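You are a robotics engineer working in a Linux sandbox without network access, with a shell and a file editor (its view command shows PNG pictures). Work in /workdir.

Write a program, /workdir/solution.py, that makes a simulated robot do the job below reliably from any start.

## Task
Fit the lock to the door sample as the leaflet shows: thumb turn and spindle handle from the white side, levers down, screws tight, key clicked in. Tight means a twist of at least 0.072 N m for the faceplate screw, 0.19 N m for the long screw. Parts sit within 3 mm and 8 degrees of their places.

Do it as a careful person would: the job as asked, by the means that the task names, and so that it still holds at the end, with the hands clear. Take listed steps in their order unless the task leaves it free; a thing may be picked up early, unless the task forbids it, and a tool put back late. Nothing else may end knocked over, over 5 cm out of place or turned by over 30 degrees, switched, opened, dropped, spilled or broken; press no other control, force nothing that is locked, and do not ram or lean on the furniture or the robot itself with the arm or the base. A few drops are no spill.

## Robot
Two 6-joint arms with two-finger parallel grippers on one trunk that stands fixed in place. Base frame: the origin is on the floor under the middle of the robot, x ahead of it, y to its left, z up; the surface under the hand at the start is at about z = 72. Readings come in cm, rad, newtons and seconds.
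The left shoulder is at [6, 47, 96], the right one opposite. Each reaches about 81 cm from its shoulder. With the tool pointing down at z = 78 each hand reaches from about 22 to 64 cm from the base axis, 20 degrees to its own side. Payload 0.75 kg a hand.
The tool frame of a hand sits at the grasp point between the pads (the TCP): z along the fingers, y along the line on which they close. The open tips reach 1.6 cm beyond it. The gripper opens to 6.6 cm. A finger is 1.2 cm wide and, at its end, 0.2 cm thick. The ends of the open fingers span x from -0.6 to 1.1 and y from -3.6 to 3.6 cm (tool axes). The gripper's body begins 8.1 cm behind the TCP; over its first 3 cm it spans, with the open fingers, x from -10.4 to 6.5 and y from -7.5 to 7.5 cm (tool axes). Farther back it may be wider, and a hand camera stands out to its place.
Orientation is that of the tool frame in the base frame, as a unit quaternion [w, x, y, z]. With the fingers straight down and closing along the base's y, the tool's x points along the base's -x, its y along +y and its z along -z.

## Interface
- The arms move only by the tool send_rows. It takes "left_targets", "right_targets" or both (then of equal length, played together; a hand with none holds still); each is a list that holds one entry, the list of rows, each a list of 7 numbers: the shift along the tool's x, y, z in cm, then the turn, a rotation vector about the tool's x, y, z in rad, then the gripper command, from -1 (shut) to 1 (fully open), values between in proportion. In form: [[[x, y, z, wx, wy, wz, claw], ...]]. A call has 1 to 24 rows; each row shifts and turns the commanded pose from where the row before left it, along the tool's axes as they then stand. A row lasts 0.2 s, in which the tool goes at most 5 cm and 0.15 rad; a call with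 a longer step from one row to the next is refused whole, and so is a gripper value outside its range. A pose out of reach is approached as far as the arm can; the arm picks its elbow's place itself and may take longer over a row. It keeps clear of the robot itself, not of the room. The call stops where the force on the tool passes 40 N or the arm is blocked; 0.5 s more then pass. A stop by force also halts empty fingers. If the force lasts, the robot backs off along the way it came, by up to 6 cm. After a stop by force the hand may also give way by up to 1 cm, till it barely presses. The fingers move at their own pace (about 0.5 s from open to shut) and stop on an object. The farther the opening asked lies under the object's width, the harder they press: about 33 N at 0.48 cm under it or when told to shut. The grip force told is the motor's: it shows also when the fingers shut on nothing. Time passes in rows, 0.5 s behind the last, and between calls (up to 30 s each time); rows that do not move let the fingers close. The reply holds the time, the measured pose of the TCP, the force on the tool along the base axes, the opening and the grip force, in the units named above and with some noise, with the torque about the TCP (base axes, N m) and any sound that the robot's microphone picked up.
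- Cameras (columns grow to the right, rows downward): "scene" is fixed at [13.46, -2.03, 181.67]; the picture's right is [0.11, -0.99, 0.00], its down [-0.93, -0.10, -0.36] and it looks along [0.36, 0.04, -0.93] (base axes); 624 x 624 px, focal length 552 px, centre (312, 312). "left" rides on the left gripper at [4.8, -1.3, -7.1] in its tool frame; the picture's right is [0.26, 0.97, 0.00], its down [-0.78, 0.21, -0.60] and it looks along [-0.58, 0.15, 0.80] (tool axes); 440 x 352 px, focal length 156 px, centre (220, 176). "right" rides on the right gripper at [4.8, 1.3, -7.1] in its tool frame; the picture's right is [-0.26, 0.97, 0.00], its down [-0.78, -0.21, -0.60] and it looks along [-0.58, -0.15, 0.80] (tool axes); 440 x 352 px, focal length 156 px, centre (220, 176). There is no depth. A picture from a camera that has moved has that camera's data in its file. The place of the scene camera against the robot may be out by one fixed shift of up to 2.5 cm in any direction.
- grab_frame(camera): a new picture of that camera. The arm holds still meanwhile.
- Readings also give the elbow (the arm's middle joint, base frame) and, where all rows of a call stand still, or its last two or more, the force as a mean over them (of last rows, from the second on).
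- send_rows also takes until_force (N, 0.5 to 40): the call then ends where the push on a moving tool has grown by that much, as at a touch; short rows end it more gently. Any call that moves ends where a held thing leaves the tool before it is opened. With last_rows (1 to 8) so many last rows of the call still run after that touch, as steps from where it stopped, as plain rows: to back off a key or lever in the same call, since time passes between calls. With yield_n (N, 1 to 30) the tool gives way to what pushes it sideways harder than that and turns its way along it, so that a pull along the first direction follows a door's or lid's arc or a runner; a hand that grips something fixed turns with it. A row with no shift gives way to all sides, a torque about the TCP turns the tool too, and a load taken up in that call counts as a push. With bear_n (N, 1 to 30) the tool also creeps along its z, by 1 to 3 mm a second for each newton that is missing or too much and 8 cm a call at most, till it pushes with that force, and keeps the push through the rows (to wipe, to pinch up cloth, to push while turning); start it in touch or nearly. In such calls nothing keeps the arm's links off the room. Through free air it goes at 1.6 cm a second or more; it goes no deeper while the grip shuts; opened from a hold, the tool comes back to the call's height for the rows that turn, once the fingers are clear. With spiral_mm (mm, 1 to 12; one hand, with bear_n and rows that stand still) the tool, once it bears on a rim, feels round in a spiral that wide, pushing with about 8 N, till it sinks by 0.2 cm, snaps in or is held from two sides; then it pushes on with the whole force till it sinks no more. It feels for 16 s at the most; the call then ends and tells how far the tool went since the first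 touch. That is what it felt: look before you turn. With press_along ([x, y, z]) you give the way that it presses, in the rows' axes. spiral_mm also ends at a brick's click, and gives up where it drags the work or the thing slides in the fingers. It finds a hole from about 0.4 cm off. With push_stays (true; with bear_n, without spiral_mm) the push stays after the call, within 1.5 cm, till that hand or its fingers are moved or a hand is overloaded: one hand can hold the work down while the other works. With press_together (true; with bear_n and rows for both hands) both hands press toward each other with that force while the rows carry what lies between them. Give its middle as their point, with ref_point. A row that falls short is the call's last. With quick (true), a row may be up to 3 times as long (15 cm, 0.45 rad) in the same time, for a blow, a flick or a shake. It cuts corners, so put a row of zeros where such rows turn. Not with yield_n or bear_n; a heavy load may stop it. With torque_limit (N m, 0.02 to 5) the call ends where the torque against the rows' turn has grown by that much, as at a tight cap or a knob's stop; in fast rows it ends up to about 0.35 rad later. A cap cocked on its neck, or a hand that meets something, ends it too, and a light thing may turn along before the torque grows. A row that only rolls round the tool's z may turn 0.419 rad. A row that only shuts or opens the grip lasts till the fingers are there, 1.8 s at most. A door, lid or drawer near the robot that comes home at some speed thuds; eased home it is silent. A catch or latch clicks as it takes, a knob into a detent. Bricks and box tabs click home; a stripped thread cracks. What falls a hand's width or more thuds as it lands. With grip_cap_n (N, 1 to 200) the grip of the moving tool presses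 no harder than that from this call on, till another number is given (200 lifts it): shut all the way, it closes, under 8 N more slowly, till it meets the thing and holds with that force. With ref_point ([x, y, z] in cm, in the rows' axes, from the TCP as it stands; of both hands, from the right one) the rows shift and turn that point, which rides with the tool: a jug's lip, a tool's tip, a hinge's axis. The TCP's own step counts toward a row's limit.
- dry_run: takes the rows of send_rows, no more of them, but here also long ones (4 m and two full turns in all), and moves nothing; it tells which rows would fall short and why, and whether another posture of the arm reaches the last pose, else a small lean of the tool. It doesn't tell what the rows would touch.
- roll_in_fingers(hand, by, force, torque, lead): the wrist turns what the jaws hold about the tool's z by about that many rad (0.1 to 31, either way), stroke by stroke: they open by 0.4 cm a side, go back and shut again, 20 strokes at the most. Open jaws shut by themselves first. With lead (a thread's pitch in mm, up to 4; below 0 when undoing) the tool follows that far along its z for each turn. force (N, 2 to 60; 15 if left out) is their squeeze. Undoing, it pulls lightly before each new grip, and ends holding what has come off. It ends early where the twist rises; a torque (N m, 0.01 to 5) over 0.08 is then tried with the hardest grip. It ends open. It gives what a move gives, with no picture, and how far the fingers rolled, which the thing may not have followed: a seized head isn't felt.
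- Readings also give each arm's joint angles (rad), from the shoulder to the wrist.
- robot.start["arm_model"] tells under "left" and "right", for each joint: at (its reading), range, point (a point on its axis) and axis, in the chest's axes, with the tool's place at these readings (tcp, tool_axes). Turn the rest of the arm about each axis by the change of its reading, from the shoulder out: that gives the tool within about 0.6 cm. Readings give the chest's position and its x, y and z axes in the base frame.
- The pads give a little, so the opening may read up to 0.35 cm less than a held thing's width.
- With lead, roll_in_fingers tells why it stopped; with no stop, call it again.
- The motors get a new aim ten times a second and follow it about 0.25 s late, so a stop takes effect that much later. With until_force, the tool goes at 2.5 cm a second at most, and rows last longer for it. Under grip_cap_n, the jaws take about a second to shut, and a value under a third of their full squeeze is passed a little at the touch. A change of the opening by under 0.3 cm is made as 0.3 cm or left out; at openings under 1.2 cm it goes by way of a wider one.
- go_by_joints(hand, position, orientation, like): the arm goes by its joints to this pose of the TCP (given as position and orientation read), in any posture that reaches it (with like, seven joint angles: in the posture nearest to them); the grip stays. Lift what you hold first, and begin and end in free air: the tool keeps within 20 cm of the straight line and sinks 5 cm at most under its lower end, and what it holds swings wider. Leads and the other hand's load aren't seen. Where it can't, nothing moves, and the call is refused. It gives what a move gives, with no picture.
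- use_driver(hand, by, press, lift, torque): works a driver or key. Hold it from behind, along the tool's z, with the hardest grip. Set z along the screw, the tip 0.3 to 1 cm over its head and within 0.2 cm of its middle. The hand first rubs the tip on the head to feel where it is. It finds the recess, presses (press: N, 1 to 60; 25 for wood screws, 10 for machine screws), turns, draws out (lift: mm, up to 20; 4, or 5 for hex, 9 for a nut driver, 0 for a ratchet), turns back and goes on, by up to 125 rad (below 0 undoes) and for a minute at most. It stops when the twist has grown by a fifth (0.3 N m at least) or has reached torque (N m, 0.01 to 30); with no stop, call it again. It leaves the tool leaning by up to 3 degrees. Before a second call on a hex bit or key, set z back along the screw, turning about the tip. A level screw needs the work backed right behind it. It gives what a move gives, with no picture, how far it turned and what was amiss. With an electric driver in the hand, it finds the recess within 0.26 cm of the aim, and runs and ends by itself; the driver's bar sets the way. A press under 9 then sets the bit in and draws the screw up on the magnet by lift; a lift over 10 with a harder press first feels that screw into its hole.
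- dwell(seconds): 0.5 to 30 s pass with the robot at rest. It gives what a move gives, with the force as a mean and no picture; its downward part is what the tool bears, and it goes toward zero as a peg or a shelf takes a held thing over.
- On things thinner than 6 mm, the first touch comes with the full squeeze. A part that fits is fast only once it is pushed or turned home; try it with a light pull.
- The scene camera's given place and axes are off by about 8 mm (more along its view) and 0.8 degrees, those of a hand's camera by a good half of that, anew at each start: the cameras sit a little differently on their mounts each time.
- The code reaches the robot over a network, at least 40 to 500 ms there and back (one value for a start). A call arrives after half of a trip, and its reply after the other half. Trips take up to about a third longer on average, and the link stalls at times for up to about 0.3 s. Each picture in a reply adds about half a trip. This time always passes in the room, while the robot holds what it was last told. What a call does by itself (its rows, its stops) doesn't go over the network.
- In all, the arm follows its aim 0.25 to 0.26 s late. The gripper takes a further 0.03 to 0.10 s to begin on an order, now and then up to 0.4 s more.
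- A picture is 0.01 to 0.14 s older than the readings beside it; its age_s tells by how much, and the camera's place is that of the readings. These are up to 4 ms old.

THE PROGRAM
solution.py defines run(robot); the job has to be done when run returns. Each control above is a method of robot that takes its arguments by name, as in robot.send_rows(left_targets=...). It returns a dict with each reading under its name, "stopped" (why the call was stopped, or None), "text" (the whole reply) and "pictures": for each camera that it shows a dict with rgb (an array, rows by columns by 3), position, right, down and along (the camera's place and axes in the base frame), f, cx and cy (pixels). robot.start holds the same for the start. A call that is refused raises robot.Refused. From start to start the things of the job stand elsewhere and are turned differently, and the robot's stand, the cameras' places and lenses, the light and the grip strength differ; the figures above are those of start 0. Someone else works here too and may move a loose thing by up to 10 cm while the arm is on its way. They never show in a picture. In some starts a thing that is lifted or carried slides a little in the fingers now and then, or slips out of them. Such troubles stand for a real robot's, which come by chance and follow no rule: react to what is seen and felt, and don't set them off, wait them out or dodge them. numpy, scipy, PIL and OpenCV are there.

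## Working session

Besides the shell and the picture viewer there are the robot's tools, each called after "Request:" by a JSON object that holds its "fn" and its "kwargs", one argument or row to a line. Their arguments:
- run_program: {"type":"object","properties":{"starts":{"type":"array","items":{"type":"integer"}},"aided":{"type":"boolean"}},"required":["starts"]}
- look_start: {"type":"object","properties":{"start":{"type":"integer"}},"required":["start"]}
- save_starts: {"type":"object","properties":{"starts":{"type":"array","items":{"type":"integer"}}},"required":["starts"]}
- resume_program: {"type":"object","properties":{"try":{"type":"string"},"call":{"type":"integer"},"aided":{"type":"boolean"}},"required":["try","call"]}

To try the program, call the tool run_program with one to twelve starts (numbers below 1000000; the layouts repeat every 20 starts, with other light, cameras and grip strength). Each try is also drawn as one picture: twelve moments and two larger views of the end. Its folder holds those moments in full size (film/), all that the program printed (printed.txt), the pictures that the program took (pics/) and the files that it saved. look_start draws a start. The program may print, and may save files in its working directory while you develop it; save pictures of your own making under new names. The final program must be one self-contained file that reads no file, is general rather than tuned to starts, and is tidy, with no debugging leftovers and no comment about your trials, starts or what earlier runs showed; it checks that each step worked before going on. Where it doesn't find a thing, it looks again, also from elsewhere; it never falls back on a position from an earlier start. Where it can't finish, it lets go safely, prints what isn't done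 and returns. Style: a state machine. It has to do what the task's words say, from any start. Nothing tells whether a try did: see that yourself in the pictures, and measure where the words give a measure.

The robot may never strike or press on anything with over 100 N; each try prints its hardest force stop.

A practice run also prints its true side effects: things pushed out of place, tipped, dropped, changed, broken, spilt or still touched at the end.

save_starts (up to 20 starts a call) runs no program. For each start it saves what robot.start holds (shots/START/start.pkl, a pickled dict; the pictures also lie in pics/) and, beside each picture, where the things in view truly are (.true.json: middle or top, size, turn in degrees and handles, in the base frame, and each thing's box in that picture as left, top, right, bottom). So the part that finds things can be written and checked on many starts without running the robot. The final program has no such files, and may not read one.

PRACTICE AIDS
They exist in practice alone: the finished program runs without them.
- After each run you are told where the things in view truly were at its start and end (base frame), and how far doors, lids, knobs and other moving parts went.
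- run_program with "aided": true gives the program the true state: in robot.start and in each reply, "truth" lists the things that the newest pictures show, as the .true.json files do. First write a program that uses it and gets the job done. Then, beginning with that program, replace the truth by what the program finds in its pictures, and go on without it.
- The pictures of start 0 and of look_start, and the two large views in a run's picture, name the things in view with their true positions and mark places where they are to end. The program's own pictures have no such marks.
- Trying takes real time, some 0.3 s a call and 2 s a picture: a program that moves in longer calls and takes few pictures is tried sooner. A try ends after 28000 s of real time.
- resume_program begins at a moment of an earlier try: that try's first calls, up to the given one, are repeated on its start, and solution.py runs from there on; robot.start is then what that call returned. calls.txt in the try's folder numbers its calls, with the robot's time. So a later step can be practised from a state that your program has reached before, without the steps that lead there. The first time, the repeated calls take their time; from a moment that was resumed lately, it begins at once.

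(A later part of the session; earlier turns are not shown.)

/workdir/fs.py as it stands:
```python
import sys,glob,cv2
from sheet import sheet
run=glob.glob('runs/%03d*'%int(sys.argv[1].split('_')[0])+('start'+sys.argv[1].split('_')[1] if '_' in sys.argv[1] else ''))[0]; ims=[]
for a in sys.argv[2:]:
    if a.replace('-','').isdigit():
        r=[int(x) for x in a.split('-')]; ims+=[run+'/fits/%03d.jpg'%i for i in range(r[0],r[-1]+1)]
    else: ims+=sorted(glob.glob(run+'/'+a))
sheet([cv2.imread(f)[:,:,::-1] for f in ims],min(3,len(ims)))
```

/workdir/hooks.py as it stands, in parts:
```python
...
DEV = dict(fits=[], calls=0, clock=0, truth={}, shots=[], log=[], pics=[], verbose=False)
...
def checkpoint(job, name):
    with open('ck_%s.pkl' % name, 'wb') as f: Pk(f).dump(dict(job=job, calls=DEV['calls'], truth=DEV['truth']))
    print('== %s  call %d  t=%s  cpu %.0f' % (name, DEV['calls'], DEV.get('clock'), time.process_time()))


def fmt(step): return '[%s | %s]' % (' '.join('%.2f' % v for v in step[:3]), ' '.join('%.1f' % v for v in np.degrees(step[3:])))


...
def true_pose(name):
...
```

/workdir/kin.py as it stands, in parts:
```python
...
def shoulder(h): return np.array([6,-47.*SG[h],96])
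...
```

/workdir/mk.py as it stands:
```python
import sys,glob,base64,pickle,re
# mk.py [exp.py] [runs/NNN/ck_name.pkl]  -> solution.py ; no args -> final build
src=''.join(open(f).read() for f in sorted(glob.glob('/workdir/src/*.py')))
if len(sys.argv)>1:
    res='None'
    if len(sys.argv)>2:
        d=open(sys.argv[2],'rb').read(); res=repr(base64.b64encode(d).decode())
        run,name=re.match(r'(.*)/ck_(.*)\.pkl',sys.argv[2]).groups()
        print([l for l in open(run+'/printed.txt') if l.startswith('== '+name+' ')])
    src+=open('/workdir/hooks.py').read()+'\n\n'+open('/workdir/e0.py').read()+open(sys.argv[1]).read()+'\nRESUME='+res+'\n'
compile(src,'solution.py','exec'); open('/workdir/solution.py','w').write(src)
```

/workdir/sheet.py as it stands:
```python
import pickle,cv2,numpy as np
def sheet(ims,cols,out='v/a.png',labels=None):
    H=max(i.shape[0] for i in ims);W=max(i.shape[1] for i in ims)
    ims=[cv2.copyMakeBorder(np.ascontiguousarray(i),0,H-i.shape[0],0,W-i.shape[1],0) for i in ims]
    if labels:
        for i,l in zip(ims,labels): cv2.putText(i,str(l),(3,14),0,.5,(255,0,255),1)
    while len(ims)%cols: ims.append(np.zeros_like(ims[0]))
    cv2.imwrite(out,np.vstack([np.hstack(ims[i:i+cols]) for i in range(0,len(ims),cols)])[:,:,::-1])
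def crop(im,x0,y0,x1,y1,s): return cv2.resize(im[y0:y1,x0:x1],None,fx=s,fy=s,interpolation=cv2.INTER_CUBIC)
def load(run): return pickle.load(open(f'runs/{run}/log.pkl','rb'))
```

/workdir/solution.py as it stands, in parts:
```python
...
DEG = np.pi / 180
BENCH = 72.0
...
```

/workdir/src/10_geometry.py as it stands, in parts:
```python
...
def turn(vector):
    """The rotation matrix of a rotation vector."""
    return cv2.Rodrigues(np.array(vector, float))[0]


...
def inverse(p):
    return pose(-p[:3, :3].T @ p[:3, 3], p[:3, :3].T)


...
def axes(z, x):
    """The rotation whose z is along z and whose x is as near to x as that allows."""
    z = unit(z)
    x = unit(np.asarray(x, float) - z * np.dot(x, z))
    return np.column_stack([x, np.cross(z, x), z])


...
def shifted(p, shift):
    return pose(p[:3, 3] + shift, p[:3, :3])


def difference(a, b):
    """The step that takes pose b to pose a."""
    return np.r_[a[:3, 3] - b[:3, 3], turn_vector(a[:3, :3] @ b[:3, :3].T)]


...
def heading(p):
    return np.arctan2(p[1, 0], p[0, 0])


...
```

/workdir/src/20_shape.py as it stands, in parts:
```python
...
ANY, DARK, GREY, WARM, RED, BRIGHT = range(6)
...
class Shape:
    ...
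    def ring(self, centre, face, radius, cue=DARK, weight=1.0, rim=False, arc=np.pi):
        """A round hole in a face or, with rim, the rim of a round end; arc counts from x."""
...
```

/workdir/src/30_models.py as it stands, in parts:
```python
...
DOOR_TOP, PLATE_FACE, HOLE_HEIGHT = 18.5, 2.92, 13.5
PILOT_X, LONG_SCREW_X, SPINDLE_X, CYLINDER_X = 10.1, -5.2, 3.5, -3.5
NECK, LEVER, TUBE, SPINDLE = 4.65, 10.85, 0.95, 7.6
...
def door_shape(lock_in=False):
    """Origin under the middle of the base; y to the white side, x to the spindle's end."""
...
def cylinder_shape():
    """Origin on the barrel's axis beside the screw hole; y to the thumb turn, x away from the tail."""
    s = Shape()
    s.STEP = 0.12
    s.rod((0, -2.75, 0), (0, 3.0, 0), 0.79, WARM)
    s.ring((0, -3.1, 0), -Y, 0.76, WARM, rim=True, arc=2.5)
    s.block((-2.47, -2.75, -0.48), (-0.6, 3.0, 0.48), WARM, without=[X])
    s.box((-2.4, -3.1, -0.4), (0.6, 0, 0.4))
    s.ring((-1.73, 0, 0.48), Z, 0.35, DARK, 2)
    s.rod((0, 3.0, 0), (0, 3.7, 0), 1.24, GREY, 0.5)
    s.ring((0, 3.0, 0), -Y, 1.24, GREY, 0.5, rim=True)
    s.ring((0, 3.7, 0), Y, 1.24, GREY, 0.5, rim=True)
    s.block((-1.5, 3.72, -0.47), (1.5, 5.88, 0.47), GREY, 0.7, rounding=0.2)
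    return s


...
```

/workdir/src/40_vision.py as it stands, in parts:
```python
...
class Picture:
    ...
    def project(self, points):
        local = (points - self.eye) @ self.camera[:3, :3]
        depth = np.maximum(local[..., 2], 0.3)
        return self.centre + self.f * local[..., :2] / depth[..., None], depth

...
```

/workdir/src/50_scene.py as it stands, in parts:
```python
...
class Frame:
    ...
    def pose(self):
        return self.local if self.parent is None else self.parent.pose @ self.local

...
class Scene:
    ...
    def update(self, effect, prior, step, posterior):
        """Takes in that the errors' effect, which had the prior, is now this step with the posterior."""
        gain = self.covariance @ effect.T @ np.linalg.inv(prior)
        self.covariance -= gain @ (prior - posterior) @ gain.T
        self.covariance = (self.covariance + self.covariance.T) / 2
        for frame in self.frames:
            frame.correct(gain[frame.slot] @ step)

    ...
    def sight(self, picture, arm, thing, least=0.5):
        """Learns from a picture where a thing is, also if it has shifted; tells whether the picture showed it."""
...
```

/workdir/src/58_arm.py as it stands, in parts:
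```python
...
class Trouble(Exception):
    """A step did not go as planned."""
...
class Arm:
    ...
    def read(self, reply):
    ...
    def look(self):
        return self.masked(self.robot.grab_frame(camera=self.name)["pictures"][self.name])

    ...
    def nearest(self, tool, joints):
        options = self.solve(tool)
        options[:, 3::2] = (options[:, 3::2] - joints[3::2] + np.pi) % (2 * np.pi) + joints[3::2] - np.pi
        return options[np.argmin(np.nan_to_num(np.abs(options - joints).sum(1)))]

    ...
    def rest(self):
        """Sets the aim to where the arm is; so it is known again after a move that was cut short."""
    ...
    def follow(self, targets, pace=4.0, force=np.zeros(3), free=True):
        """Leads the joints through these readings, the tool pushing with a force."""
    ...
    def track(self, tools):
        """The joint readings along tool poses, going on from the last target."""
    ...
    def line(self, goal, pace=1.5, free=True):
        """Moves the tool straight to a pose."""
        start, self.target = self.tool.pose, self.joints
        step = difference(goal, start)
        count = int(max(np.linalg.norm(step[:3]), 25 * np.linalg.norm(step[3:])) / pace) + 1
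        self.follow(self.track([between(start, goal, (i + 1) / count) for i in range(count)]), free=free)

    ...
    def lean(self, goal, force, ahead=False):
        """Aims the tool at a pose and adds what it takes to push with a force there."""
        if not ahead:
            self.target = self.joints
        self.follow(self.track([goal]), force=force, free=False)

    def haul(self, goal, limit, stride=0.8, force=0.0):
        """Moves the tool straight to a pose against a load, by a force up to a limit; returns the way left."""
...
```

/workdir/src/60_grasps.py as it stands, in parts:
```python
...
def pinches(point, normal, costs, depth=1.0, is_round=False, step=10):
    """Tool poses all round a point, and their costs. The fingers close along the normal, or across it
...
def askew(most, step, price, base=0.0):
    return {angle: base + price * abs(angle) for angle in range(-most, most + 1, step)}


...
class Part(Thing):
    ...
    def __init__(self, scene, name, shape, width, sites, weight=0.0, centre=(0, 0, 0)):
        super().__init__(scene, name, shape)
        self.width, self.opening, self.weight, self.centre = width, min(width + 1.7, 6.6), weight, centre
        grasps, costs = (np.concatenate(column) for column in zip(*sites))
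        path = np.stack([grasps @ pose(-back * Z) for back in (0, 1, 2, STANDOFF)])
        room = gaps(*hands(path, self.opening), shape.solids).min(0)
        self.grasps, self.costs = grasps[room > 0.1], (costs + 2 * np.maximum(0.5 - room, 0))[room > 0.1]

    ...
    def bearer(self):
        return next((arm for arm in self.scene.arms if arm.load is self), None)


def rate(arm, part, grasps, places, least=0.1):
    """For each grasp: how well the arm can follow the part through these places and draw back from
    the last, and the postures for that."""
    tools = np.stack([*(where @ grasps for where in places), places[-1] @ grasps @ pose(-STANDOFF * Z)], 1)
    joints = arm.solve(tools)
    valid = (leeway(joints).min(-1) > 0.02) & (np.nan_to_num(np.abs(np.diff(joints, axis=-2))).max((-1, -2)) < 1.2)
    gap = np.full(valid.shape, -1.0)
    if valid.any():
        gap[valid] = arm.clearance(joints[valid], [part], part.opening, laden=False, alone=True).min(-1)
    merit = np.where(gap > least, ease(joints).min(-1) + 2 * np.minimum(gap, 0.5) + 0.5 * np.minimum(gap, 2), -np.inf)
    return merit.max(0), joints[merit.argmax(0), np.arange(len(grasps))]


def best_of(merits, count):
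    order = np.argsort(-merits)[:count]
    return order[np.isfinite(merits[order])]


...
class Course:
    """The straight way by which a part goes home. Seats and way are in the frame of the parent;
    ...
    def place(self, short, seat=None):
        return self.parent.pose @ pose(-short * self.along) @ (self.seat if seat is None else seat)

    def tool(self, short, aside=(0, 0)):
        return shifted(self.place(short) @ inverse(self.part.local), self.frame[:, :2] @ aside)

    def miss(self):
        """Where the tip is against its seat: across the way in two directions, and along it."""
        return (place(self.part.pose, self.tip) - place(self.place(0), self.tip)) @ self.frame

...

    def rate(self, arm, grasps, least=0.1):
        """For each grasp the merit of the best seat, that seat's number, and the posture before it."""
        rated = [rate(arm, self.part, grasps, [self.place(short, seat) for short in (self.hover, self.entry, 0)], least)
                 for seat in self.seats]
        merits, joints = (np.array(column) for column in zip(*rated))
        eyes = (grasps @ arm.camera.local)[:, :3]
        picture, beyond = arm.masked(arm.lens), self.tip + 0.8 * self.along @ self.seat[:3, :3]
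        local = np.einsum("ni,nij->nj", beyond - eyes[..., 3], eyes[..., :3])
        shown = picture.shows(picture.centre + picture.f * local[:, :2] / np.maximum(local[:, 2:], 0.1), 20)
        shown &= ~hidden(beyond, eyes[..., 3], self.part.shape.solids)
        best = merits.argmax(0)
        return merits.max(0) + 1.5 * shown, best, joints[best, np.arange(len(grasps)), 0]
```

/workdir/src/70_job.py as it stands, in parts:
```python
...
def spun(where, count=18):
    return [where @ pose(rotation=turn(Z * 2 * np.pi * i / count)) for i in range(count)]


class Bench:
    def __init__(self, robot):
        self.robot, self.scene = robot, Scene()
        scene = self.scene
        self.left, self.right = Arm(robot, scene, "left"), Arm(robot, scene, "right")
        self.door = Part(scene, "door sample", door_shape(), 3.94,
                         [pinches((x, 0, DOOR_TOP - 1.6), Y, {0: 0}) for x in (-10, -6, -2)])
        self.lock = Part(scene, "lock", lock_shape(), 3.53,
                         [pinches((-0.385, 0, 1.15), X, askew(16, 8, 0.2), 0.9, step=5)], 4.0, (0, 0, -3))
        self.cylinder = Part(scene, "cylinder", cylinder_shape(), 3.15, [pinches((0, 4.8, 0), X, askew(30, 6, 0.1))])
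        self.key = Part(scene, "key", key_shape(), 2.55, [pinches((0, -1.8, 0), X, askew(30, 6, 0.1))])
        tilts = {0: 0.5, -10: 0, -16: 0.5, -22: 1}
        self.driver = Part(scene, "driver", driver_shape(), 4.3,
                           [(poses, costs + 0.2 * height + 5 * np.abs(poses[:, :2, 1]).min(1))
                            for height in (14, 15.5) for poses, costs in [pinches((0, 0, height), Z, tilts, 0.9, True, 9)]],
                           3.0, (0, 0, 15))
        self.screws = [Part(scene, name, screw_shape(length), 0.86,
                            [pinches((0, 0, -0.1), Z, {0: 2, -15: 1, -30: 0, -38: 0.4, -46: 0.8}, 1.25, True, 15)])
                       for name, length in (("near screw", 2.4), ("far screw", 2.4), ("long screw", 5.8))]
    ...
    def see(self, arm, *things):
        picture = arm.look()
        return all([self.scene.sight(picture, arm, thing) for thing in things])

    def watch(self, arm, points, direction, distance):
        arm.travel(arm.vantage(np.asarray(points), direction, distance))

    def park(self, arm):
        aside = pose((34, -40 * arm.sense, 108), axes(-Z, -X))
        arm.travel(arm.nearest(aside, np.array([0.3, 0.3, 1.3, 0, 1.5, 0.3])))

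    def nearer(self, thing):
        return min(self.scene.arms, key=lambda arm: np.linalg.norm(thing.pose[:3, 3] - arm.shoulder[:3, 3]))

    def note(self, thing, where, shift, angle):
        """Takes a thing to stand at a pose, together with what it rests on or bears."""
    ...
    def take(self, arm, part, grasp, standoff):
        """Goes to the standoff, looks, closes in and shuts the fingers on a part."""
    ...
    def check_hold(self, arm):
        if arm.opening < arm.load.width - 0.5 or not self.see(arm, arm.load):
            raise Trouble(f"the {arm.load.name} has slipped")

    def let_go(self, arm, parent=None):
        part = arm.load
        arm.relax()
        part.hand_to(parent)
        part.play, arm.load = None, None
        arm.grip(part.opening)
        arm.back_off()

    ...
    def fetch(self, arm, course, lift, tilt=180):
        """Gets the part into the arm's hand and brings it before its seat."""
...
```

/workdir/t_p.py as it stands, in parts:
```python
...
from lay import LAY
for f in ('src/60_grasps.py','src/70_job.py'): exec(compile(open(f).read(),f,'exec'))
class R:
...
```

```bash
cd /workdir && python3 - <<'E'
p='src/70_job.py'; s=open(p).read()
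s=s.replace('''[pinches((0, -1.8, 0), X, askew(30, 6, 0.1))])''','''[pinches((0, -1.8, 0), X, askew(42, 6, 0.1))])''')
open(p,'w').write(s)
p='src/60_grasps.py'; s=open(p).read()
s=s.replace("min(width + 1.7, 6.6)","min(1.1 * width + 1.0, 6.6)")
s=s.replace("def rate(arm, part, grasps, places, least=0.1):","def rate(arm, part, grasps, places, least=0.0):").replace("def rate(self, arm, grasps, least=0.1):","def rate(self, arm, grasps, least=0.0):")
open(p,'w').write(s)
E
cat > src/80_steps.py <<'E'


# ----------------------------------------------------------------------------
# The steps of the leaflet.
# ----------------------------------------------------------------------------

class Job(Bench):
    def door_points(self, xs=(-12, 0, 12), zs=(12, DOOR_TOP)):
        return place(self.door.pose, [(x, y, z) for x in xs for y in (-2, 2) for z in zs])

    def gauge_door(self):
        """Both arms look at the door from their side, which also shows them their own errors."""
        for arm in self.scene.arms:
            for direction, distance in (((0.3, 0.6 * arm.sense, -0.7), 22), ((0.1, 0.9 * arm.sense, -0.3), 20)):
                self.watch(arm, self.door_points(), direction, distance)
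                if not self.see(arm, self.door):
                    raise Trouble("the door sample is not where it was")
            self.park(arm)

    def shift_door(self, shift):
        door, arm = self.door, self.nearer(self.door)
        merits, joints = rate(arm, door, door.grasps, [shifted(door.pose, 2.5 * shift), door.pose])
        for choice in best_of(merits, 1):
            self.take(arm, door, door.grasps[choice], joints[choice, -1])
            door.play = None
            arm.haul(shifted(arm.tool.pose, shift), 25, force=4)
            arm.rest()
            self.let_go(arm)
            self.note(door, pose(np.r_[door.pose[:2, 3], BENCH], turn(Z * heading(door.pose))), 0.4, 3)
            self.park(arm)
            return self.gauge_door()
        raise Trouble("the hands find no way to shift the door sample")

    def draw_door(self):
        """Draws the door sample nearer if its far end is at the limit of an arm's reach."""
        far = place(self.door.pose, PILOT_X * X)
        beyond = max(np.linalg.norm((far - arm.shoulder[:3, 3])[:2]) for arm in self.scene.arms) - 74.5
        if beyond > 1:
            self.shift_door(-X * min(1.3 * beyond, 4.1))

    # Putting in

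    def oversee(self, course, distance):
        """Has the free arm watch the part and its hole, if it can."""
        eye, way = course.part.bearer.other, course.way
        direction = (0.45, 0.7 * eye.sense, -0.55) if way[2] < -0.5 else (0.8, 0.3 * way[1], -0.5)
        balls = course.part.shape.balls(course.place(course.entry + 1))[:, :3]
        hole = place(course.place(course.entry), course.tip)
        near = balls[np.linalg.norm(balls - hole, axis=1) < 0.8 * distance]
        try:
            self.watch(eye, np.vstack([near[::len(near) // 8 + 1], hole + np.outer((-2, 0, 0, 2), X)]), direction, distance)
        except Trouble:
            return []
        return [eye]

    def glance(self, course, eyes):
        arm = course.part.bearer
        marks = [self.door] + ([self.lock] if self.lock.parent is self.door and course.way[2] < -0.5 else [])
        for eye in (*eyes, arm):
            picture = eye.look()
            for mark in marks:
                self.scene.sight(picture, eye, mark)
            seen = self.scene.sight(picture, eye, course.part)
        if not seen:
            self.check_hold(arm)

    def enter(self, course, eyes, beyond, tries=((0, 0), (0, 0), (0, 0.07), (0, -0.07), (0.07, 0), (-0.07, 0), (0, 0.14), (0, -0.14))):
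        """Creeps up to the hole, time and again, until the tip goes in."""
        arm = course.part.bearer
        for aside in tries:
            arm.line(course.tool(course.entry + 1, aside))
            self.glance(course, eyes)
            for short in (0.6, 0.25):
                arm.follow(arm.track([course.tool(course.entry + short, aside)]))
            arm.follow(arm.track([course.tool(course.entry - beyond, aside)]), pace=0.06, free=False)
            if course.short < course.entry - 0.55 * beyond:
                return
            arm.lean(course.tool(course.entry + 0.3, aside), np.zeros(3))
        raise Trouble(f"the {course.part.name} does not go in")

    def fit_lock(self):
        arm, lock = self.left, self.lock
        course = Course(lock, self.door, [pose(DOOR_TOP * Z)], -Z, (0, 0, -7.4), 7.1, hover=3.5)
        self.fetch(arm, course, lift=6, tilt=20)
        eyes = self.oversee(course, 17)
        self.enter(course, eyes, 0.6)
        arm.haul(course.tool(-0.2), 4, stride=1.2)
        self.let_go(arm, self.door)
        self.door.shape = door_shape(lock_in=True)

    def set_screw(self, screw, x, proud):
        arm, length = self.right, screw.shape.length
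        course = Course(screw, self.door, spun(pose((x, 0, DOOR_TOP + proud))), -Z, -length * Z, length - proud, hover=2)
        self.fetch(arm, course, lift=length - 0.5, tilt=60)
        self.enter(course, self.oversee(course, 11), 0.4)
        arm.haul(course.tool(0), 1.5, stride=0.6)
        self.let_go(arm, self.door)

    def fit_cylinder(self):
        arm = self.left
        course = Course(self.cylinder, self.door, [pose((CYLINDER_X, 0, HOLE_HEIGHT))], -Y, (-0.8, -3.1, 0), 6.02)
        self.fetch(arm, course, lift=3)
        self.enter(course, self.oversee(course, 14), 0.55)
        arm.haul(course.tool(-0.2), 3, stride=0.8)
        self.let_go(arm, self.door)
E
python3 - <<'E'
p='/workdir/src/30_models.py'; s=open(p).read()
s=s.replace('''    s.STEP = 0.1
    s.ring((0, 0, 0), Z, 0.43, GREY, 3)''','''    s.STEP, s.length = 0.1, length
    s.ring((0, 0, 0), Z, 0.43, GREY, 3)''')
open(p,'w').write(s)
E
cp e0.py old/e0_a.py; mv e[1-9].py e10.py old/; cat > e0.py <<'E'
NAMES = {'door': 'door sample', 'lock': 'mortise lock', 'cylinder': 'lock cylinder', 'key': 'door key', 'driver': 'electric cross screwdriver', 'stand': 'screw stand', 'spindle': 'spindle handle', 'socket': 'socket handle'}
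def survey(job):
    for arm in job.scene.arms:
        g = -arm.sense
        for p in ([40, 20 * g, 106], [46, 36 * g, 106]):
            arm.follow([arm.nearest(pose(p, axes(-Z, -X)), arm.joints)]); arm.look()
    if 'cylinder rest' not in DEV['truth']:
        a = job.left; c = DEV['truth']['lock cylinder']['centre']; job.watch(a, [c], (1, -.2, -1.3), 20); a.look(); job.park(a)
    for a, n in NAMES.items(): job.note(getattr(job, a), true_pose(n), .3, 2)
    job.gauge_door()

def T(*words):
    return [(t['centre'], t['yaw'], t.get('tilt')) for t in DEV['last'] if any(w in t['name'] for w in words)]

def zoom(arm, point, name, r=40):
    p = arm.look(); u, v = p.project(np.asarray(point))[0].astype(int); u, v = np.clip(u, r, 440 - r), np.clip(v, r, 352 - r)
    im = cv2.resize(p.rgb[v - r:v + r, u - r:u + r].astype(np.uint8), (400, 400), interpolation=cv2.INTER_CUBIC)
    cv2.imwrite('%s.png' % name, im[:, :, ::-1])

def reshape(job):
    class R: start = job.robot.start
    keep = dict(DEV); sight, Scene.sight = Scene.sight, lambda *a: None; new = Job(R); Scene.sight = sight
    for a, b in zip(job.scene.frames, new.scene.frames):
        if isinstance(a, Thing):
            for k in ('shape', 'grasps', 'costs', 'width', 'opening', 'weight', 'centre'):
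                if hasattr(b, k): setattr(a, k, getattr(b, k))
    for k, v in new.__dict__.items(): job.__dict__.setdefault(k, v)
    job.door.shape = door_shape(job.lock.parent is job.door)

def logged(cls, name, after):
    f = getattr(cls, name)
    def g(self, *a, **k):
        r = f(self, *a, **k); t = after(self, r, *a, **k)
        if t: print(t)
        return r
    setattr(cls, name, g)

def desc(tool):
    a = tool[:3, 2]; return '%.0f/%.0f%s' % (np.degrees(np.arctan2(a[1], a[0])), np.degrees(np.arcsin(-a[2])), 'u' if tool[2, 0] > 0 else 'd')

logged(Arm, 'lean', lambda s, r, goal, force, ahead=False: DEV.get('lean') and '   lean %s %s %s %s' % (s.name[0], force.round(1), fmt(difference(s.tool.pose, goal)), s.force.round(0)))
logged(Arm, 'haul', lambda s, r, *a, **k: ' haul left %.2f' % r)
logged(Bench, 'take', lambda s, r, arm, part, grasp, q: ' took %s %s w%.2f %s q%s' % (arm.name[0], part.name, arm.opening, desc(arm.tool.pose), arm.joints.round(1)))
_follow2 = Arm.follow
def _f2(self, targets, pace=4.0, **k):
    before = DEV['course'].miss() if pace < .1 else None; _follow2(self, targets, pace, **k)
    if pace < .1: c = DEV['course']; print(' enter', before + [0, 0, c.entry], c.miss() + [0, 0, c.entry], desc(self.tool.pose))
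Arm.follow = _f2
logged(Course, '__init__', lambda s, r, *a, **k: DEV.update(course=s))
E
cat > e1.py <<'E'
def develop(job):
    survey(job); job.draw_door(); checkpoint(job, 'surveyed')
    job.fit_lock(); print(T('mortise')); job.park(job.left); job.park(job.right); checkpoint(job, 'lock')
    job.fit_cylinder(); job.park(job.left); job.park(job.right); checkpoint(job, 'cyl')
E
python3 t_p.py | cut -c1-190; python3 mk.py e1.py
```

```text
 0 52  0| -72/30u 6.1 5.3 0.1|  48/30d 5.6 6.4 0.2|  13/10d 6.4 6.0 0.0| -84/78d 4.9 6.8 0.6|  49/55d 2.9 7.5 1.8|relay  129/90u z-3/-8/-3 -30/30d|relay -154/90u z-3/-8/-3  45/15d 9s
 1 49 -5| -69/40d 6.0 6.1 0.3|  99/30u 5.3 6.9 0.0|  14/10d 6.4 6.0 0.0|-115/50u 4.8 7.2 0.0|  87/80d 5.8 7.5 0.0|relay  115/90u z-3/-8/-3 -30/30d|relay -176/90u z-3/-8/-3  45/-0d 11s
 2 53  5|-108/45d 6.1 7.0 0.3|  98/30u 5.6 4.9 0.0|  31/10u 5.6 6.4 0.8| -25/72u 3.5 5.1 1.8|  35/69d 3.3 6.4 1.8|relay  122/90u z-3/-8/-3 -75/30d|relay  170/90u z-3/-8/-3  45/15d 8s
 3 54  0| -95/30u 6.1 4.9 0.1|  87/30d 5.4 6.0 0.0|  -6/10d 6.3 6.0 0.0| -64/74u 3.8 5.6 1.2|  73/60d 4.5 7.6 0.0|relay  151/90u z-3/-8/-3 -60/30d|relay  174/90u z-3/-8/-3  45/15d 9s
 4 53 -5|-116/30u 4.9 4.1 0.1|  92/30u 5.6 6.5 0.0|??????????????????| -46/64u 3.5 5.1 2.4|  41/59u 2.8 7.4 2.4|relay  136/90u z-3/-8/-3 -75/30d|relay -153/90u z-3/-8/-3  45/15d 6s
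 5 53  5|-106/45d 5.6 7.0 0.3| -14/30d 5.5 5.1 0.0|   2/10u 5.5 6.5 1.1|-115/80d 5.2 7.2 0.0|NONE 1 153|relay  110/90u z-3/-8/-3 -75/30d|relay   21/75d z-2/-8/-3  45/15d 7s
 6 48 10| -99/70d 6.0 5.6 0.3|  -1/30d 5.6 5.1 0.2|  54/10u 6.0 6.1 0.0| -79/80d 4.6 7.2 0.0|  73/63d 4.3 7.3 1.8|relay  124/90u z-3/-8/-3 -30/15d|relay  180/90u z-3/-8/-3  45/15d 8s
 7 53 -5| -78/30u 6.1 4.1 0.1|  86/30u 5.6 6.5 0.0|??????????????????| -64/74d 5.2 5.3 1.2|  72/69d 4.3 7.6 0.6|relay  109/90u z-3/-8/-3 -60/30d|relay -153/90u z-3/-8/-3  60/15d 6s
 8 53 -5| -74/30u 5.3 4.1 0.1|   2/30d 5.7 6.9 0.2|  -9/10u 5.9 7.5 1.1| -46/64u 2.9 5.1 2.4| 100/70d 4.5 7.6 0.0|relay   97/90u z-3/-8/-3 -60/30d|relay -160/90u z-3/-8/-3  45/-0d 9s
 9 52  0|-100/40d 5.8 6.8 0.3| -29/30d 5.5 6.3 0.2|   2/10d 6.3 6.0 0.0|-103/59u 3.7 7.1 0.6|  61/60d 4.8 7.6 0.0|relay   85/90u z-3/-8/-3 -60/30d|relay -147/90u z-3/-8/-3  45/15d 8s
10 53  5| -68/45u 5.9 5.4 0.2| -51/30u 5.6 4.9 0.0|  16/-0d 6.4 5.0 0.5| -84/78d 3.8 7.2 0.6|  30/74d 5.7 5.9 1.2|relay  140/90u z-3/-8/-3 -30/15d|relay -164/90u z-3/-8/-3  45/15d 7s
11 52  0|-102/30u 6.1 5.3 0.1|  85/30d 5.4 6.2 0.0| -19/10u 5.8 7.5 0.0| -80/78d 5.7 6.8 0.6|  35/59d 2.9 7.4 2.4|relay  119/90u z-3/-8/-3 -75/30u|relay -173/90u z-3/-8/-3  45/15d 9s
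12 52  0|-106/30u 6.1 5.3 0.1|  69/30d 5.5 6.2 0.0|  30/10u 6.0 7.2 0.8| -64/74d 5.3 7.1 1.2|  96/78u 4.5 7.5 0.6|relay  109/90u z-3/-8/-3 -60/30d|relay  170/90u z-3/-8/-3  60/15d 9s
13 53 -5| -77/30u 6.1 4.1 0.1|  76/30u 5.6 6.5 0.0|  28/10u 5.9 7.5 0.8| -64/74d 5.0 5.3 1.2|  17/53d 1.8 6.5 3.6|relay  109/90u z-3/-8/-3 -60/30d|relay  164/90u z-3/-8/-3  60/15d 9s
14 53  5|-115/50u 4.7 5.4 0.3| -63/30u 5.6 4.9 0.0|  54/10u 6.0 6.4 0.0| -98/80d 4.1 7.2 0.0|NONE 5 168|relay  117/90u z-3/-8/-3 -45/30d|relay  148/90u z-3/-8/-3  45/15d 8s
15 49  5| -64/20d 6.1 5.4 0.1|  62/30d 5.5 5.8 0.0|  61/10u 6.0 7.2 0.0|-115/80d 5.8 7.2 0.0|   7/63d 3.0 7.5 1.8|relay  103/90u z-3/-8/-3 -30/-0d|relay  170/90u z-3/-8/-3  60/15d 9s
16 53  5| -98/45u 6.1 5.4 0.2|  51/30d 5.6 4.9 0.2|??????????????????|NONE 19 131|  62/63d 4.3 7.5 1.8|relay  146/90u z-3/-8/-3 -45/30d|relay    9/75d z-2/-8/-3  45/15d 7s
17 54  0| -91/30u 6.1 4.9 0.1|??????????????????|??????????????????| -64/74d 5.3 6.8 1.2|  44/59u 2.7 7.4 2.4|relay  116/90u z-3/-8/-3 -60/30d|relay -170/90u z-3/-8/-3  45/15d 5s
18 53 -5| -85/30u 5.6 4.1 0.1|  77/30u 5.5 6.5 0.0|  -7/10u 5.8 7.5 0.3| -89/50u 4.8 7.1 0.6|  81/70d 4.5 7.6 0.0|relay  128/90u z-3/-8/-3 -30/30d|relay -160/90u z-3/-8/-3  45/15d 10s
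19 53  5|-110/44u 4.1 5.1 2.4| -15/30d 5.5 5.1 0.0|  34/10u 5.7 6.2 0.0|-115/80d 3.5 7.2 0.0|  88/67d 4.8 7.2 1.2|relay  138/90u z-3/-8/-3 -75/30d|relay -163/90u z-3/-8/-3  45/15d 7s
[75, 170, 632, 968, 512, 240, 1198, 1316]
```

Request:
{"fn": "run_program", "kwargs": {
  "starts": [13],
  "aided": true
}}

```text
start 13: the program ran to its end; ended at 255 s after 127 calls; force stops 0; side effects: none; picture: runs/044_start13/film.png
truly, at the start (base frame, cm): mortise lock middle [55.0, 16.9, 77.5], turned -77.0 degrees; lock cylinder middle [58.9, 38.3, 74.5], turned 167.0 degrees; spindle handle middle [39.2, 31.4, 72.9], turned -8.0 degrees; socket handle middle [52.8, -22.2, 72.9], turned -16.0 degrees; door key middle [70.2, -19.8, 74.4], turned -86.0 degrees; faceplate screw middle [48.0, -34.1, 76.8], turned -104.0 degrees; faceplate screw middle [47.0, -38.0, 76.8], turned -104.0 degrees; long screw middle [46.1, -41.9, 75.4], turned -104.0 degrees; door sample middle [57.0, -5.0, 81.2], turned -90.0 degrees; screw stand middle [47.0, -38.0, 74.2], turned -104.0 degrees; electric cross screwdriver middle [64.8, -35.8, 87.9], turned -71.0 degrees; lock holder middle [55.0, 16.9, 74.0], turned -77.0 degrees
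truly, at the end (base frame, cm): mortise lock middle [53.0, -4.7, 87.7], turned -89.0 degrees; lock cylinder middle [49.0, 0.4, 85.2], turned -89.0 degrees; spindle handle middle [39.2, 31.4, 72.9], turned -8.0 degrees; socket handle middle [52.8, -22.2, 72.9], turned -16.0 degrees; door key middle [70.2, -19.8, 74.4], turned -86.0 degrees; screw stand middle [47.0, -38.0, 74.2], turned -104.0 degrees; electric cross screwdriver middle [64.8, -35.8, 87.9], turned -71.0 degrees; cylinder rest middle [58.6, 37.2, 73.0], turned -126.0 degrees
truly, parts that move: way bar (green end pushed in: it drives in; red: o slides from -5 (shut) to 5 (open) mm: 5 at the start, 5 to 5 on the way, 5 at the end; electric cross screwdriver shaft turns from 0 (shut) to 360 (open) degrees: -0 at the start, -0 to -0 on the way, -0 at the end
02 | 0.0 -0.0 -0.0] chi 0.8
 took r door sample w3.88 1/70d q[ 0.9  0.7  1.  -0.3  1.2  0.9]
 haul left -0.10
  fit8 c43 l door sample 0.82/603 [0.17 -0.05 -0.03 | 0.0 -0.1 0.2] chi 0.5
  fit9 c45 l door sample 0.83/413 [0.01 0.03 0.01 | 0.0 0.0 -0.1] chi 0.4
  fit10 c49 r door sample 0.86/674 [0.12 0.17 0.16 | 0.2 -0.2 -0.1] chi 1.5
  fit11 c51 r door sample 0.81/483 [0.06 0.04 0.00 | -0.3 -0.2 -0.3] chi 2.2
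== surveyed  call 52  t=109.5  cpu 8
  fit12 c54 l lock 0.82/316 [-0.01 0.10 0.00 | -0.0 0.0 0.6] chi 0.4
  fit13 c57 l lock 0.72/327 [0.03 -0.11 0.05 | 0.1 0.1 -0.1] chi 1.2
  fit14 c59 l lock 0.72/335 [-0.01 -0.02 0.02 | 0.1 0.1 -0.0] chi 0.8
 took l lock w3.56 -76/30u q[0.3 0.8 1.6 1.5 0.9 0.9]
  fit15 c64 l lock 0.72/274 [0.04 0.03 0.02 | 0.6 0.2 0.0] chi 0.5
  fit16 c67 l lock 0.71/274 [-0.01 0.00 0.00 | -0.1 -0.0 0.0] chi 0.4
  fit17 c70 r door sample 0.84/295 [0.10 0.06 0.10 | 0.1 -0.1 -0.0] chi 1.1
  fit18 c70 r lock 0.80/407 [-0.01 -0.05 0.01 | -0.1 0.1 -0.0] chi 0.6
  fit19 c71 l door sample 0.79/62 [0.00 -0.11 0.03 | -0.0 0.0 -0.0] chi 1.7
  fit20 c71 l lock 0.71/274 [-0.00 -0.00 -0.00 | -0.1 0.0 0.0] chi 0.7
 enter [-0.06  0.11 -0.43] [0.03 0.05 0.43] -89/29u
 haul left 0.30
[([53.0, -4.7, 87.7], -89.0, 0)]
== lock  call 87  t=172.0  cpu 12
  fit21 c89 l cylinder 0.71/186 [-0.09 -0.15 -0.19 | 0.0 0.1 0.1] chi 1.7
  fit22 c93 l cylinder 0.61/100 [-0.08 -0.01 -0.05 | -0.0 0.1 -0.0] chi 0.8
  fit23 c95 l cylinder 0.62/112 [-0.05 -0.01 -0.00 | -0.0 0.0 -0.1] chi 1.2
 took l cylinder w3.28 -75/74d q[ 0.   0.9  1.1  0.3  1.  -2.3]
  fit24 c99 l cylinder 0.56/75 [0.07 -0.00 0.04 | 0.7 1.7 -0.8] chi 1.2
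  fit25 c102 l cylinder 0.62/76 [0.02 0.03 0.02 | -0.1 -0.2 -0.0] chi 1.2
  fit26 c106 r door sample 0.86/240 [0.04 -0.17 0.10 | -0.1 -0.2 0.1] chi 2.1
  fit27 c106 r cylinder 0.65/113 [-0.04 -0.02 0.00 | -0.2 -0.2 0.1] chi 0.6
  fit28 c107 l door sample 0.80/122 [0.06 -0.05 0.07 | -0.1 -0.1 -0.1] chi 1.9
  fit29 c107 l cylinder 0.61/75 [0.01 0.00 -0.02 | 0.1 -0.1 -0.1] chi 1.0
 enter [-0.01  0.03 -0.23] [ 0.05 -0.01  0.25] -32/74d
  fit30 c113 r door sample 0.83/241 [0.00 0.00 -0.01 | 0.0 -0.0 0.1] chi 0.6
  fit31 c113 r cylinder 0.68/110 [0.08 0.03 0.07 | -0.1 -0.1 0.2] chi 1.7
  fit32 c114 l door sample 0.72/114 [0.11 0.01 -0.02 | 0.1 -0.1 0.0] chi 1.5
  fit33 c114 l cylinder 0.63/77 [0.03 -0.06 0.06 | -2.3 -0.3 -0.2] chi 0.7 SHIFT(0.49)
 enter [-0.05 -0.1  -0.24] [0.03 0.11 0.69] -26/75d
 haul left 3.58
== cyl  call 127  t=255.3  cpu 22
cpu 22
```

```bash
cd /workdir && python3 fs.py 44 22 24 25 27 29 33; tail -22 runs/044_start13/calls.txt | cut -c1-150
```

```text
106 211.3 s grab_frame
107 212.3 s grab_frame
108 214.2 s send_rows
109 215.2 s send_rows
110 220.5 s send_rows
111 221.7 s send_rows
112 223.0 s send_rows
113 223.1 s grab_frame
114 224.2 s grab_frame
115 226.6 s send_rows
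116 227.6 s send_rows
117 232.8 s send_rows
118 234.1 s send_rows
119 235.3 s send_rows
120 236.5 s send_rows
121 237.7 s send_rows
122 239.2 s send_rows
123 240.4 s send_rows
124 242.0 s send_rows
125 246.1 s send_rows
126 251.9 s send_rows
127 255.3 s send_rows
```

View /workdir/v/a.png

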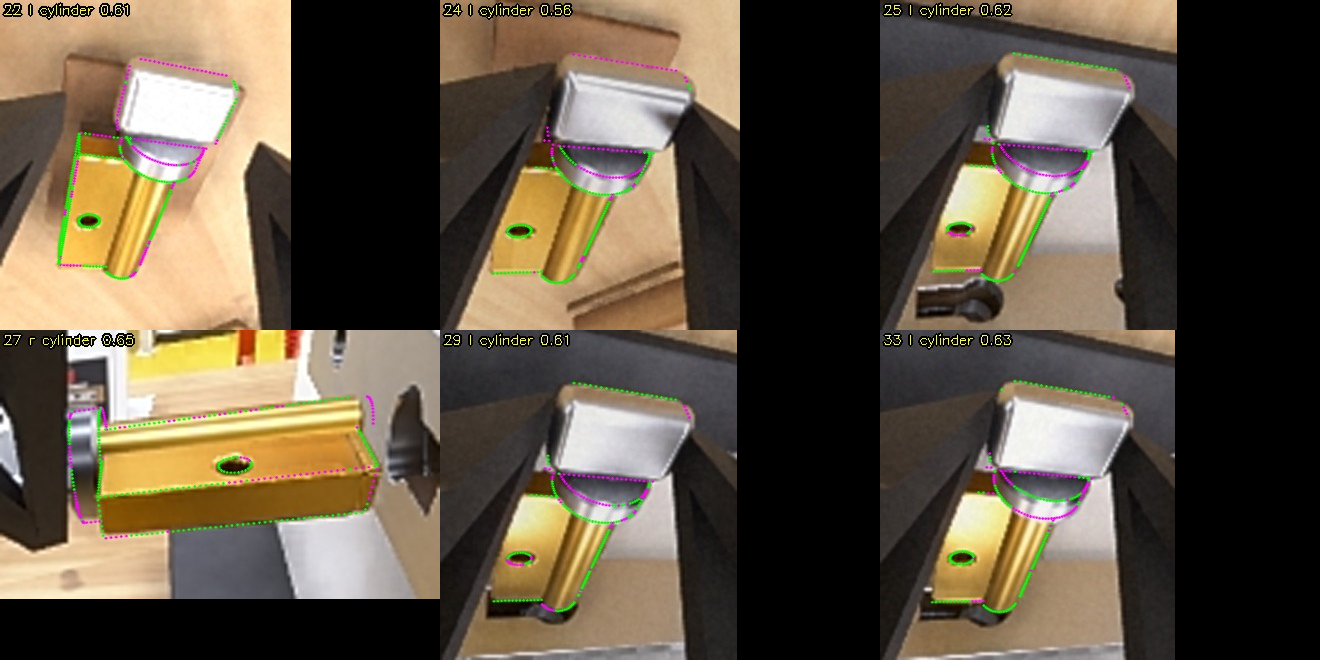

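```bash
cd /workdir && python3 - <<'E'
p='src/80_steps.py'; s=open(p).read()
s=s.replace('''    def fit_lock(self):''','''    def stir(self, course, short, radius, force):
        """Leans the part on what stops it and leads the hand once round its way."""
        arm, tools = course.part.bearer, []
        for share in np.linspace(0, 1, 25)[1:]:
            size, angle = np.sin(np.pi * share) ** 0.5, 4 * np.pi * share
            tool = course.tool(short, size * radius * np.array([np.cos(angle), np.sin(angle)]))
            axis = pose(place(course.place(short), course.tip), course.frame)
            tools.append(axis @ pose(rotation=turn(Z * size * 8 * radius * DEG * np.sin(2.5 * angle))) @ inverse(axis) @ tool)
        arm.target = arm.joints
        arm.follow(arm.track(tools), pace=0.25, force=force * course.way, free=False)

    def slide(self, course, near, limit=3.0, stride=0.8):
        """Slides a part that has gone in on to within `near` of its seat, stirring it past inner edges."""
        arm = course.part.bearer
        for radius in (0.2, 0.3, 0.45, 0.3, 0.6):
            arm.haul(course.tool(-0.2), limit, stride)
            if course.short > near:
                self.stir(course, course.short - 0.3, radius, 0.6 * limit)
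            if course.short <= near:
                return
        raise Trouble(f"the {course.part.name} sticks")

    def fit_lock(self):''')
s=s.replace("arm.haul(course.tool(-0.2), 4, stride=1.2)","self.slide(course, 0.5, stride=1.2)").replace("arm.haul(course.tool(-0.2), 3, stride=0.8)","self.slide(course, 0.6)")
s+='''
    def fit_spindle(self):
        arm = self.left
        course = Course(self.spindle, self.door, [pose((SPINDLE_X, PLATE_FACE, HOLE_HEIGHT))], -Y, -SPINDLE * Y, SPINDLE)
        self.fetch(arm, course, lift=6)
        self.enter(course, self.oversee(course, 14), 0.55)
        self.slide(course, 0.6)
        self.let_go(arm, self.door)
'''
open(p,'w').write(s)
E
cat >> e0.py <<'E'
logged(Job, 'stir', lambda s, r, c, *a: ' stirred %s -> %s' % (a[1], c.miss()))
E
cat > e2.py <<'E'
def develop(job):
    job.fit_cylinder(); print(T('lock cyl', 'door s', 'mortise')); job.park(job.left); job.park(job.right); checkpoint(job, 'cyl')
    job.fit_spindle(); print(T('spindle', 'door s')); job.park(job.left); job.park(job.right); checkpoint(job, 'spindle')
E
python3 mk.py e2.py runs/044_start13/ck_lock.pkl
```

```text
['== lock  call 87  t=172.0  cpu 12\n']
```

Request:
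{"fn": "resume_program", "kwargs": {
  "try": "044_start13",
  "call": 87,
  "aided": true
}}

```text
start 13: the program ran to its end; ended at 172 s after 0 calls; force stops 0; side effects: none; picture: runs/045_start13/film.png
truly, at the start (base frame, cm): mortise lock middle [55.0, 16.9, 77.5], turned -77.0 degrees; lock cylinder middle [58.9, 38.3, 74.5], turned 167.0 degrees; spindle handle middle [39.2, 31.4, 72.9], turned -8.0 degrees; socket handle middle [52.8, -22.2, 72.9], turned -16.0 degrees; door key middle [70.2, -19.8, 74.4], turned -86.0 degrees; faceplate screw middle [48.0, -34.1, 76.8], turned -104.0 degrees; faceplate screw middle [47.0, -38.0, 76.8], turned -104.0 degrees; long screw middle [46.1, -41.9, 75.4], turned -104.0 degrees; door sample middle [57.0, -5.0, 81.2], turned -90.0 degrees; screw stand middle [47.0, -38.0, 74.2], turned -104.0 degrees; electric cross screwdriver middle [64.8, -35.8, 87.9], turned -71.0 degrees; lock holder middle [55.0, 16.9, 74.0], turned -77.0 degrees
truly, at the end (base frame, cm): mortise lock middle [53.0, -4.7, 87.7], turned -89.0 degrees; lock cylinder middle [58.9, 38.3, 74.5], turned 167.0 degrees; spindle handle middle [39.2, 31.4, 72.9], turned -8.0 degrees; socket handle middle [52.8, -22.2, 72.9], turned -16.0 degrees; door key middle [70.2, -19.8, 74.4], turned -86.0 degrees; screw stand middle [47.0, -38.0, 74.2], turned -104.0 degrees; electric cross screwdriver middle [64.8, -35.8, 87.9], turned -71.0 degrees; cylinder rest middle [58.6, 37.2, 73.0], turned -126.0 degrees
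truly, parts that move: way bar (green end pushed in: it drives in; red: o slides from -5 (shut) to 5 (open) mm: 5 at the start, 5 to 5 on the way, 5 at the end
Traceback (most recent call last):
  File "solution.py", line 1774, in run
  File "solution.py", line 1815, in reshape
  File "solution.py", line 1382, in __init__
  File "solution.py", line 903, in __init__
KeyError: 'left'
cpu 0
```

```bash
cd /workdir && sed -i "s/    class R: start = job.robot.start/    class R: start = {**job.robot.start, 'pictures': {a.name: a.lens for a in job.scene.arms}}/" e0.py && python3 mk.py e2.py runs/044_start13/ck_lock.pkl
```

```text
['== lock  call 87  t=172.0  cpu 12\n']
```

Request:
{"fn": "resume_program", "kwargs": {
  "try": "044_start13",
  "call": 87,
  "aided": true
}}

```text
start 13: the program ran to its end; ended at 455 s after 77 calls; force stops 0; side effects: wj cylinder is still touched; picture: runs/046_start13/film.png
truly, at the start (base frame, cm): mortise lock middle [55.0, 16.9, 77.5], turned -77.0 degrees; lock cylinder middle [58.9, 38.3, 74.5], turned 167.0 degrees; spindle handle middle [39.2, 31.4, 72.9], turned -8.0 degrees; socket handle middle [52.8, -22.2, 72.9], turned -16.0 degrees; door key middle [70.2, -19.8, 74.4], turned -86.0 degrees; faceplate screw middle [48.0, -34.1, 76.8], turned -104.0 degrees; faceplate screw middle [47.0, -38.0, 76.8], turned -104.0 degrees; long screw middle [46.1, -41.9, 75.4], turned -104.0 degrees; door sample middle [57.0, -5.0, 81.2], turned -90.0 degrees; screw stand middle [47.0, -38.0, 74.2], turned -104.0 degrees; electric cross screwdriver middle [64.8, -35.8, 87.9], turned -71.0 degrees; lock holder middle [55.0, 16.9, 74.0], turned -77.0 degrees
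truly, at the end (base frame, cm): mortise lock middle [52.3, -3.5, 87.7], turned -88.0 degrees; lock cylinder middle [48.4, -2.1, 85.5], turned 8.0 degrees; spindle handle middle [39.2, 31.4, 72.9], turned -8.0 degrees; socket handle middle [52.8, -22.2, 72.9], turned -16.0 degrees; door key middle [70.2, -19.8, 74.4], turned -86.0 degrees; faceplate screw middle [48.0, -34.1, 76.8], turned -104.0 degrees; faceplate screw middle [47.0, -38.0, 76.8], turned -104.0 degrees; long screw middle [46.1, -41.9, 75.4], turned -104.0 degrees; door sample middle [52.3, -3.4, 81.2], turned -88.0 degrees; lock holder middle [55.0, 16.9, 74.0], turned -76.0 degrees; key rest middle [70.2, -20.0, 73.0], turned -86.0 degrees; way bar (green end pushed in: it drives in; red: o middle [64.4, -36.0, 82.8], slid to 0.5 (shut -0.5, open 0.5); electric cross screwdriver middle [64.8, -35.8, 87.9], turned -71.0 degrees; screw stand middle [47.0, -38.0, 74.2], turned -104.0 degrees; tool block middle [64.9, -35.8, 75.5], turned -71.0 degrees
truly, parts that move: way bar (green end pushed in: it drives in; red: o slides from -5 (shut) to 5 (open) mm: 5 at the start, 5 to 5 on the way, 5 at the end
  fit0 c89 l cylinder 0.72/185 [-0.10 -0.16 -0.19 | 0.0 0.1 0.0] chi 1.6
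  fit1 c93 l cylinder 0.64/100 [-0.09 -0.05 -0.04 | -0.0 0.1 0.0] chi 0.9
  fit2 c95 l cylinder 0.61/110 [-0.04 0.00 0.01 | -0.0 0.0 -0.1] chi 0.7
 took l cylinder w3.28 -74/74d q[ 0.   0.9  1.1  0.3  1.  -2.3]
  fit3 c99 l cylinder 0.56/76 [0.08 0.02 0.01 | 0.7 1.6 -0.7] chi 1.5
  fit4 c102 l cylinder 0.57/76 [0.02 0.03 0.01 | -0.1 -0.1 0.1] chi 1.1
  fit5 c106 r door sample 0.85/267 [0.01 -0.31 0.06 | -0.4 0.1 -0.1] chi 2.1
  fit6 c106 r cylinder 0.73/92 [0.01 -0.06 -0.39 | 1.0 8.8 -0.6] chi 1.9 SHIFT(0.64)
  fit7 c107 l door sample 0.76/120 [0.12 -0.06 -0.02 | 0.0 -0.1 -0.1] chi 1.3
  fit8 c107 l cylinder 0.67/78 [0.01 -0.07 0.21 | -2.2 -7.5 0.3] chi 1.3 SHIFT(0.41)
 enter [ 0.07  0.02 -0.24] [0.04 0.02 0.58] -26/72d
 haul left 4.77
 stirred 0.2 -> [-0.28 -0.04 -3.84]
 haul left 3.64
 stirred 0.3 -> [ 0.04 -0.35 -3.27]
 haul left 3.24
 stirred 0.45 -> [-0.41 -0.51 -2.19]
 haul left 2.47
 stirred 0.3 -> [-0.56 -0.68 -1.54]
 haul left 1.41
 stirred 0.6 -> [-0.68 -0.97 -0.82]
Traceback (most recent call last):
  File "solution.py", line 1777, in run
  File "solution.py", line 1845, in develop
  File "solution.py", line 1668, in fit_cylinder
  File "solution.py", line 1643, in slide
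<run_path>.Trouble: the cylinder sticks
cpu 7
```

```bash
cd /workdir; python3 fs.py 46 4 5 6 7 8; sed -n 1,200p runs/046_start13/calls.txt | awk '{printf "%s:%s%s ", $1, $2, ($4=="send_rows"?"":"("$4")")}'; ls runs/046_start13/film
```

```text
1:3.4 2:3.5(grab_frame) 3:5.8 4:5.9(grab_frame) 5:8.0 6:8.1(grab_frame) 7:10.4 8:10.5(grab_frame) 9:15.4 10:15.5(grab_frame) 11:21.2 12:21.4(grab_frame) 13:27.4 14:31.1 15:36.3 16:36.4(grab_frame) 17:39.3 18:39.4(grab_frame) 19:45.1 20:46.3 21:50.2 22:50.3(grab_frame) 23:52.0 24:52.1(grab_frame) 25:53.8 26:54.8 27:55.8 28:56.8 29:58.1 30:59.5 31:60.7 32:61.9 33:63.2 34:64.3 35:65.3 36:66.3 37:67.3(go_by_joints) 38:68.1 39:69.7 40:71.4 41:75.2 42:80.5 43:80.6(grab_frame) 44:85.9 45:86.0(grab_frame) 46:91.9 47:95.6 48:100.1 49:100.2(grab_frame) 50:103.5 51:103.6(grab_frame) 52:109.5 53:113.2 54:113.3(grab_frame) 55:115.1 56:119.1 57:119.2(grab_frame) 58:120.8 59:120.9(grab_frame) 60:122.5 61:123.5 62:124.7 63:126.6 64:126.7(grab_frame) 65:128.4 66:132.5 67:132.6(grab_frame) 68:138.4 69:139.9 70:140.0(grab_frame) 71:140.9(grab_frame) 72:143.0 73:144.0 74:147.8 75:149.2 76:150.4 77:151.6 78:152.8 79:154.1 80:155.3 81:156.4 82:157.4 83:158.8 84:160.1 85:161.7 86:166.8 87:172.0 88:176.3 89:176.4(grab_frame) 90:178.3 91:183.8 92:184.8 93:184.9(grab_frame) 94:186.8 95:186.9(grab_frame) 96:188.6 97:189.8 98:191.5 99:191.6(grab_frame) 100:193.3 101:197.6 102:197.7(grab_frame) 103:204.8 104:210.0 105:211.4 106:211.5(grab_frame) 107:212.5(grab_frame) 108:214.4 109:215.4 110:220.5 111:221.7 112:222.9 113:224.2 114:229.6 115:235.0 116:240.4 117:245.9 118:251.3 119:253.1 120:254.5 121:255.8 122:261.2 123:266.6 124:272.1 125:277.5 126:282.9 127:288.3 128:291.0 129:292.4 130:293.6 131:299.1 132:304.5 133:309.9 134:315.3 135:320.8 136:326.2 137:331.6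 138:337.0 139:340.0 140:341.5 141:342.7 142:348.1 143:353.6 144:359.0 145:364.4 146:369.9 147:375.3 148:379.3 149:380.7 150:381.9 151:387.4 152:392.8 153:398.3 154:403.7 155:409.1 156:414.5 157:420.0 158:425.4 159:430.8 160:436.4 161:441.8 162:447.2 163:452.6 164:455.3 00_167s.png
01_187s.png
02_198s.png
03_222s.png
04_251s.png
05_267s.png
06_299s.png
07_315s.png
08_359s.png
09_404s.png
10_425s.png
11_455s.png
```

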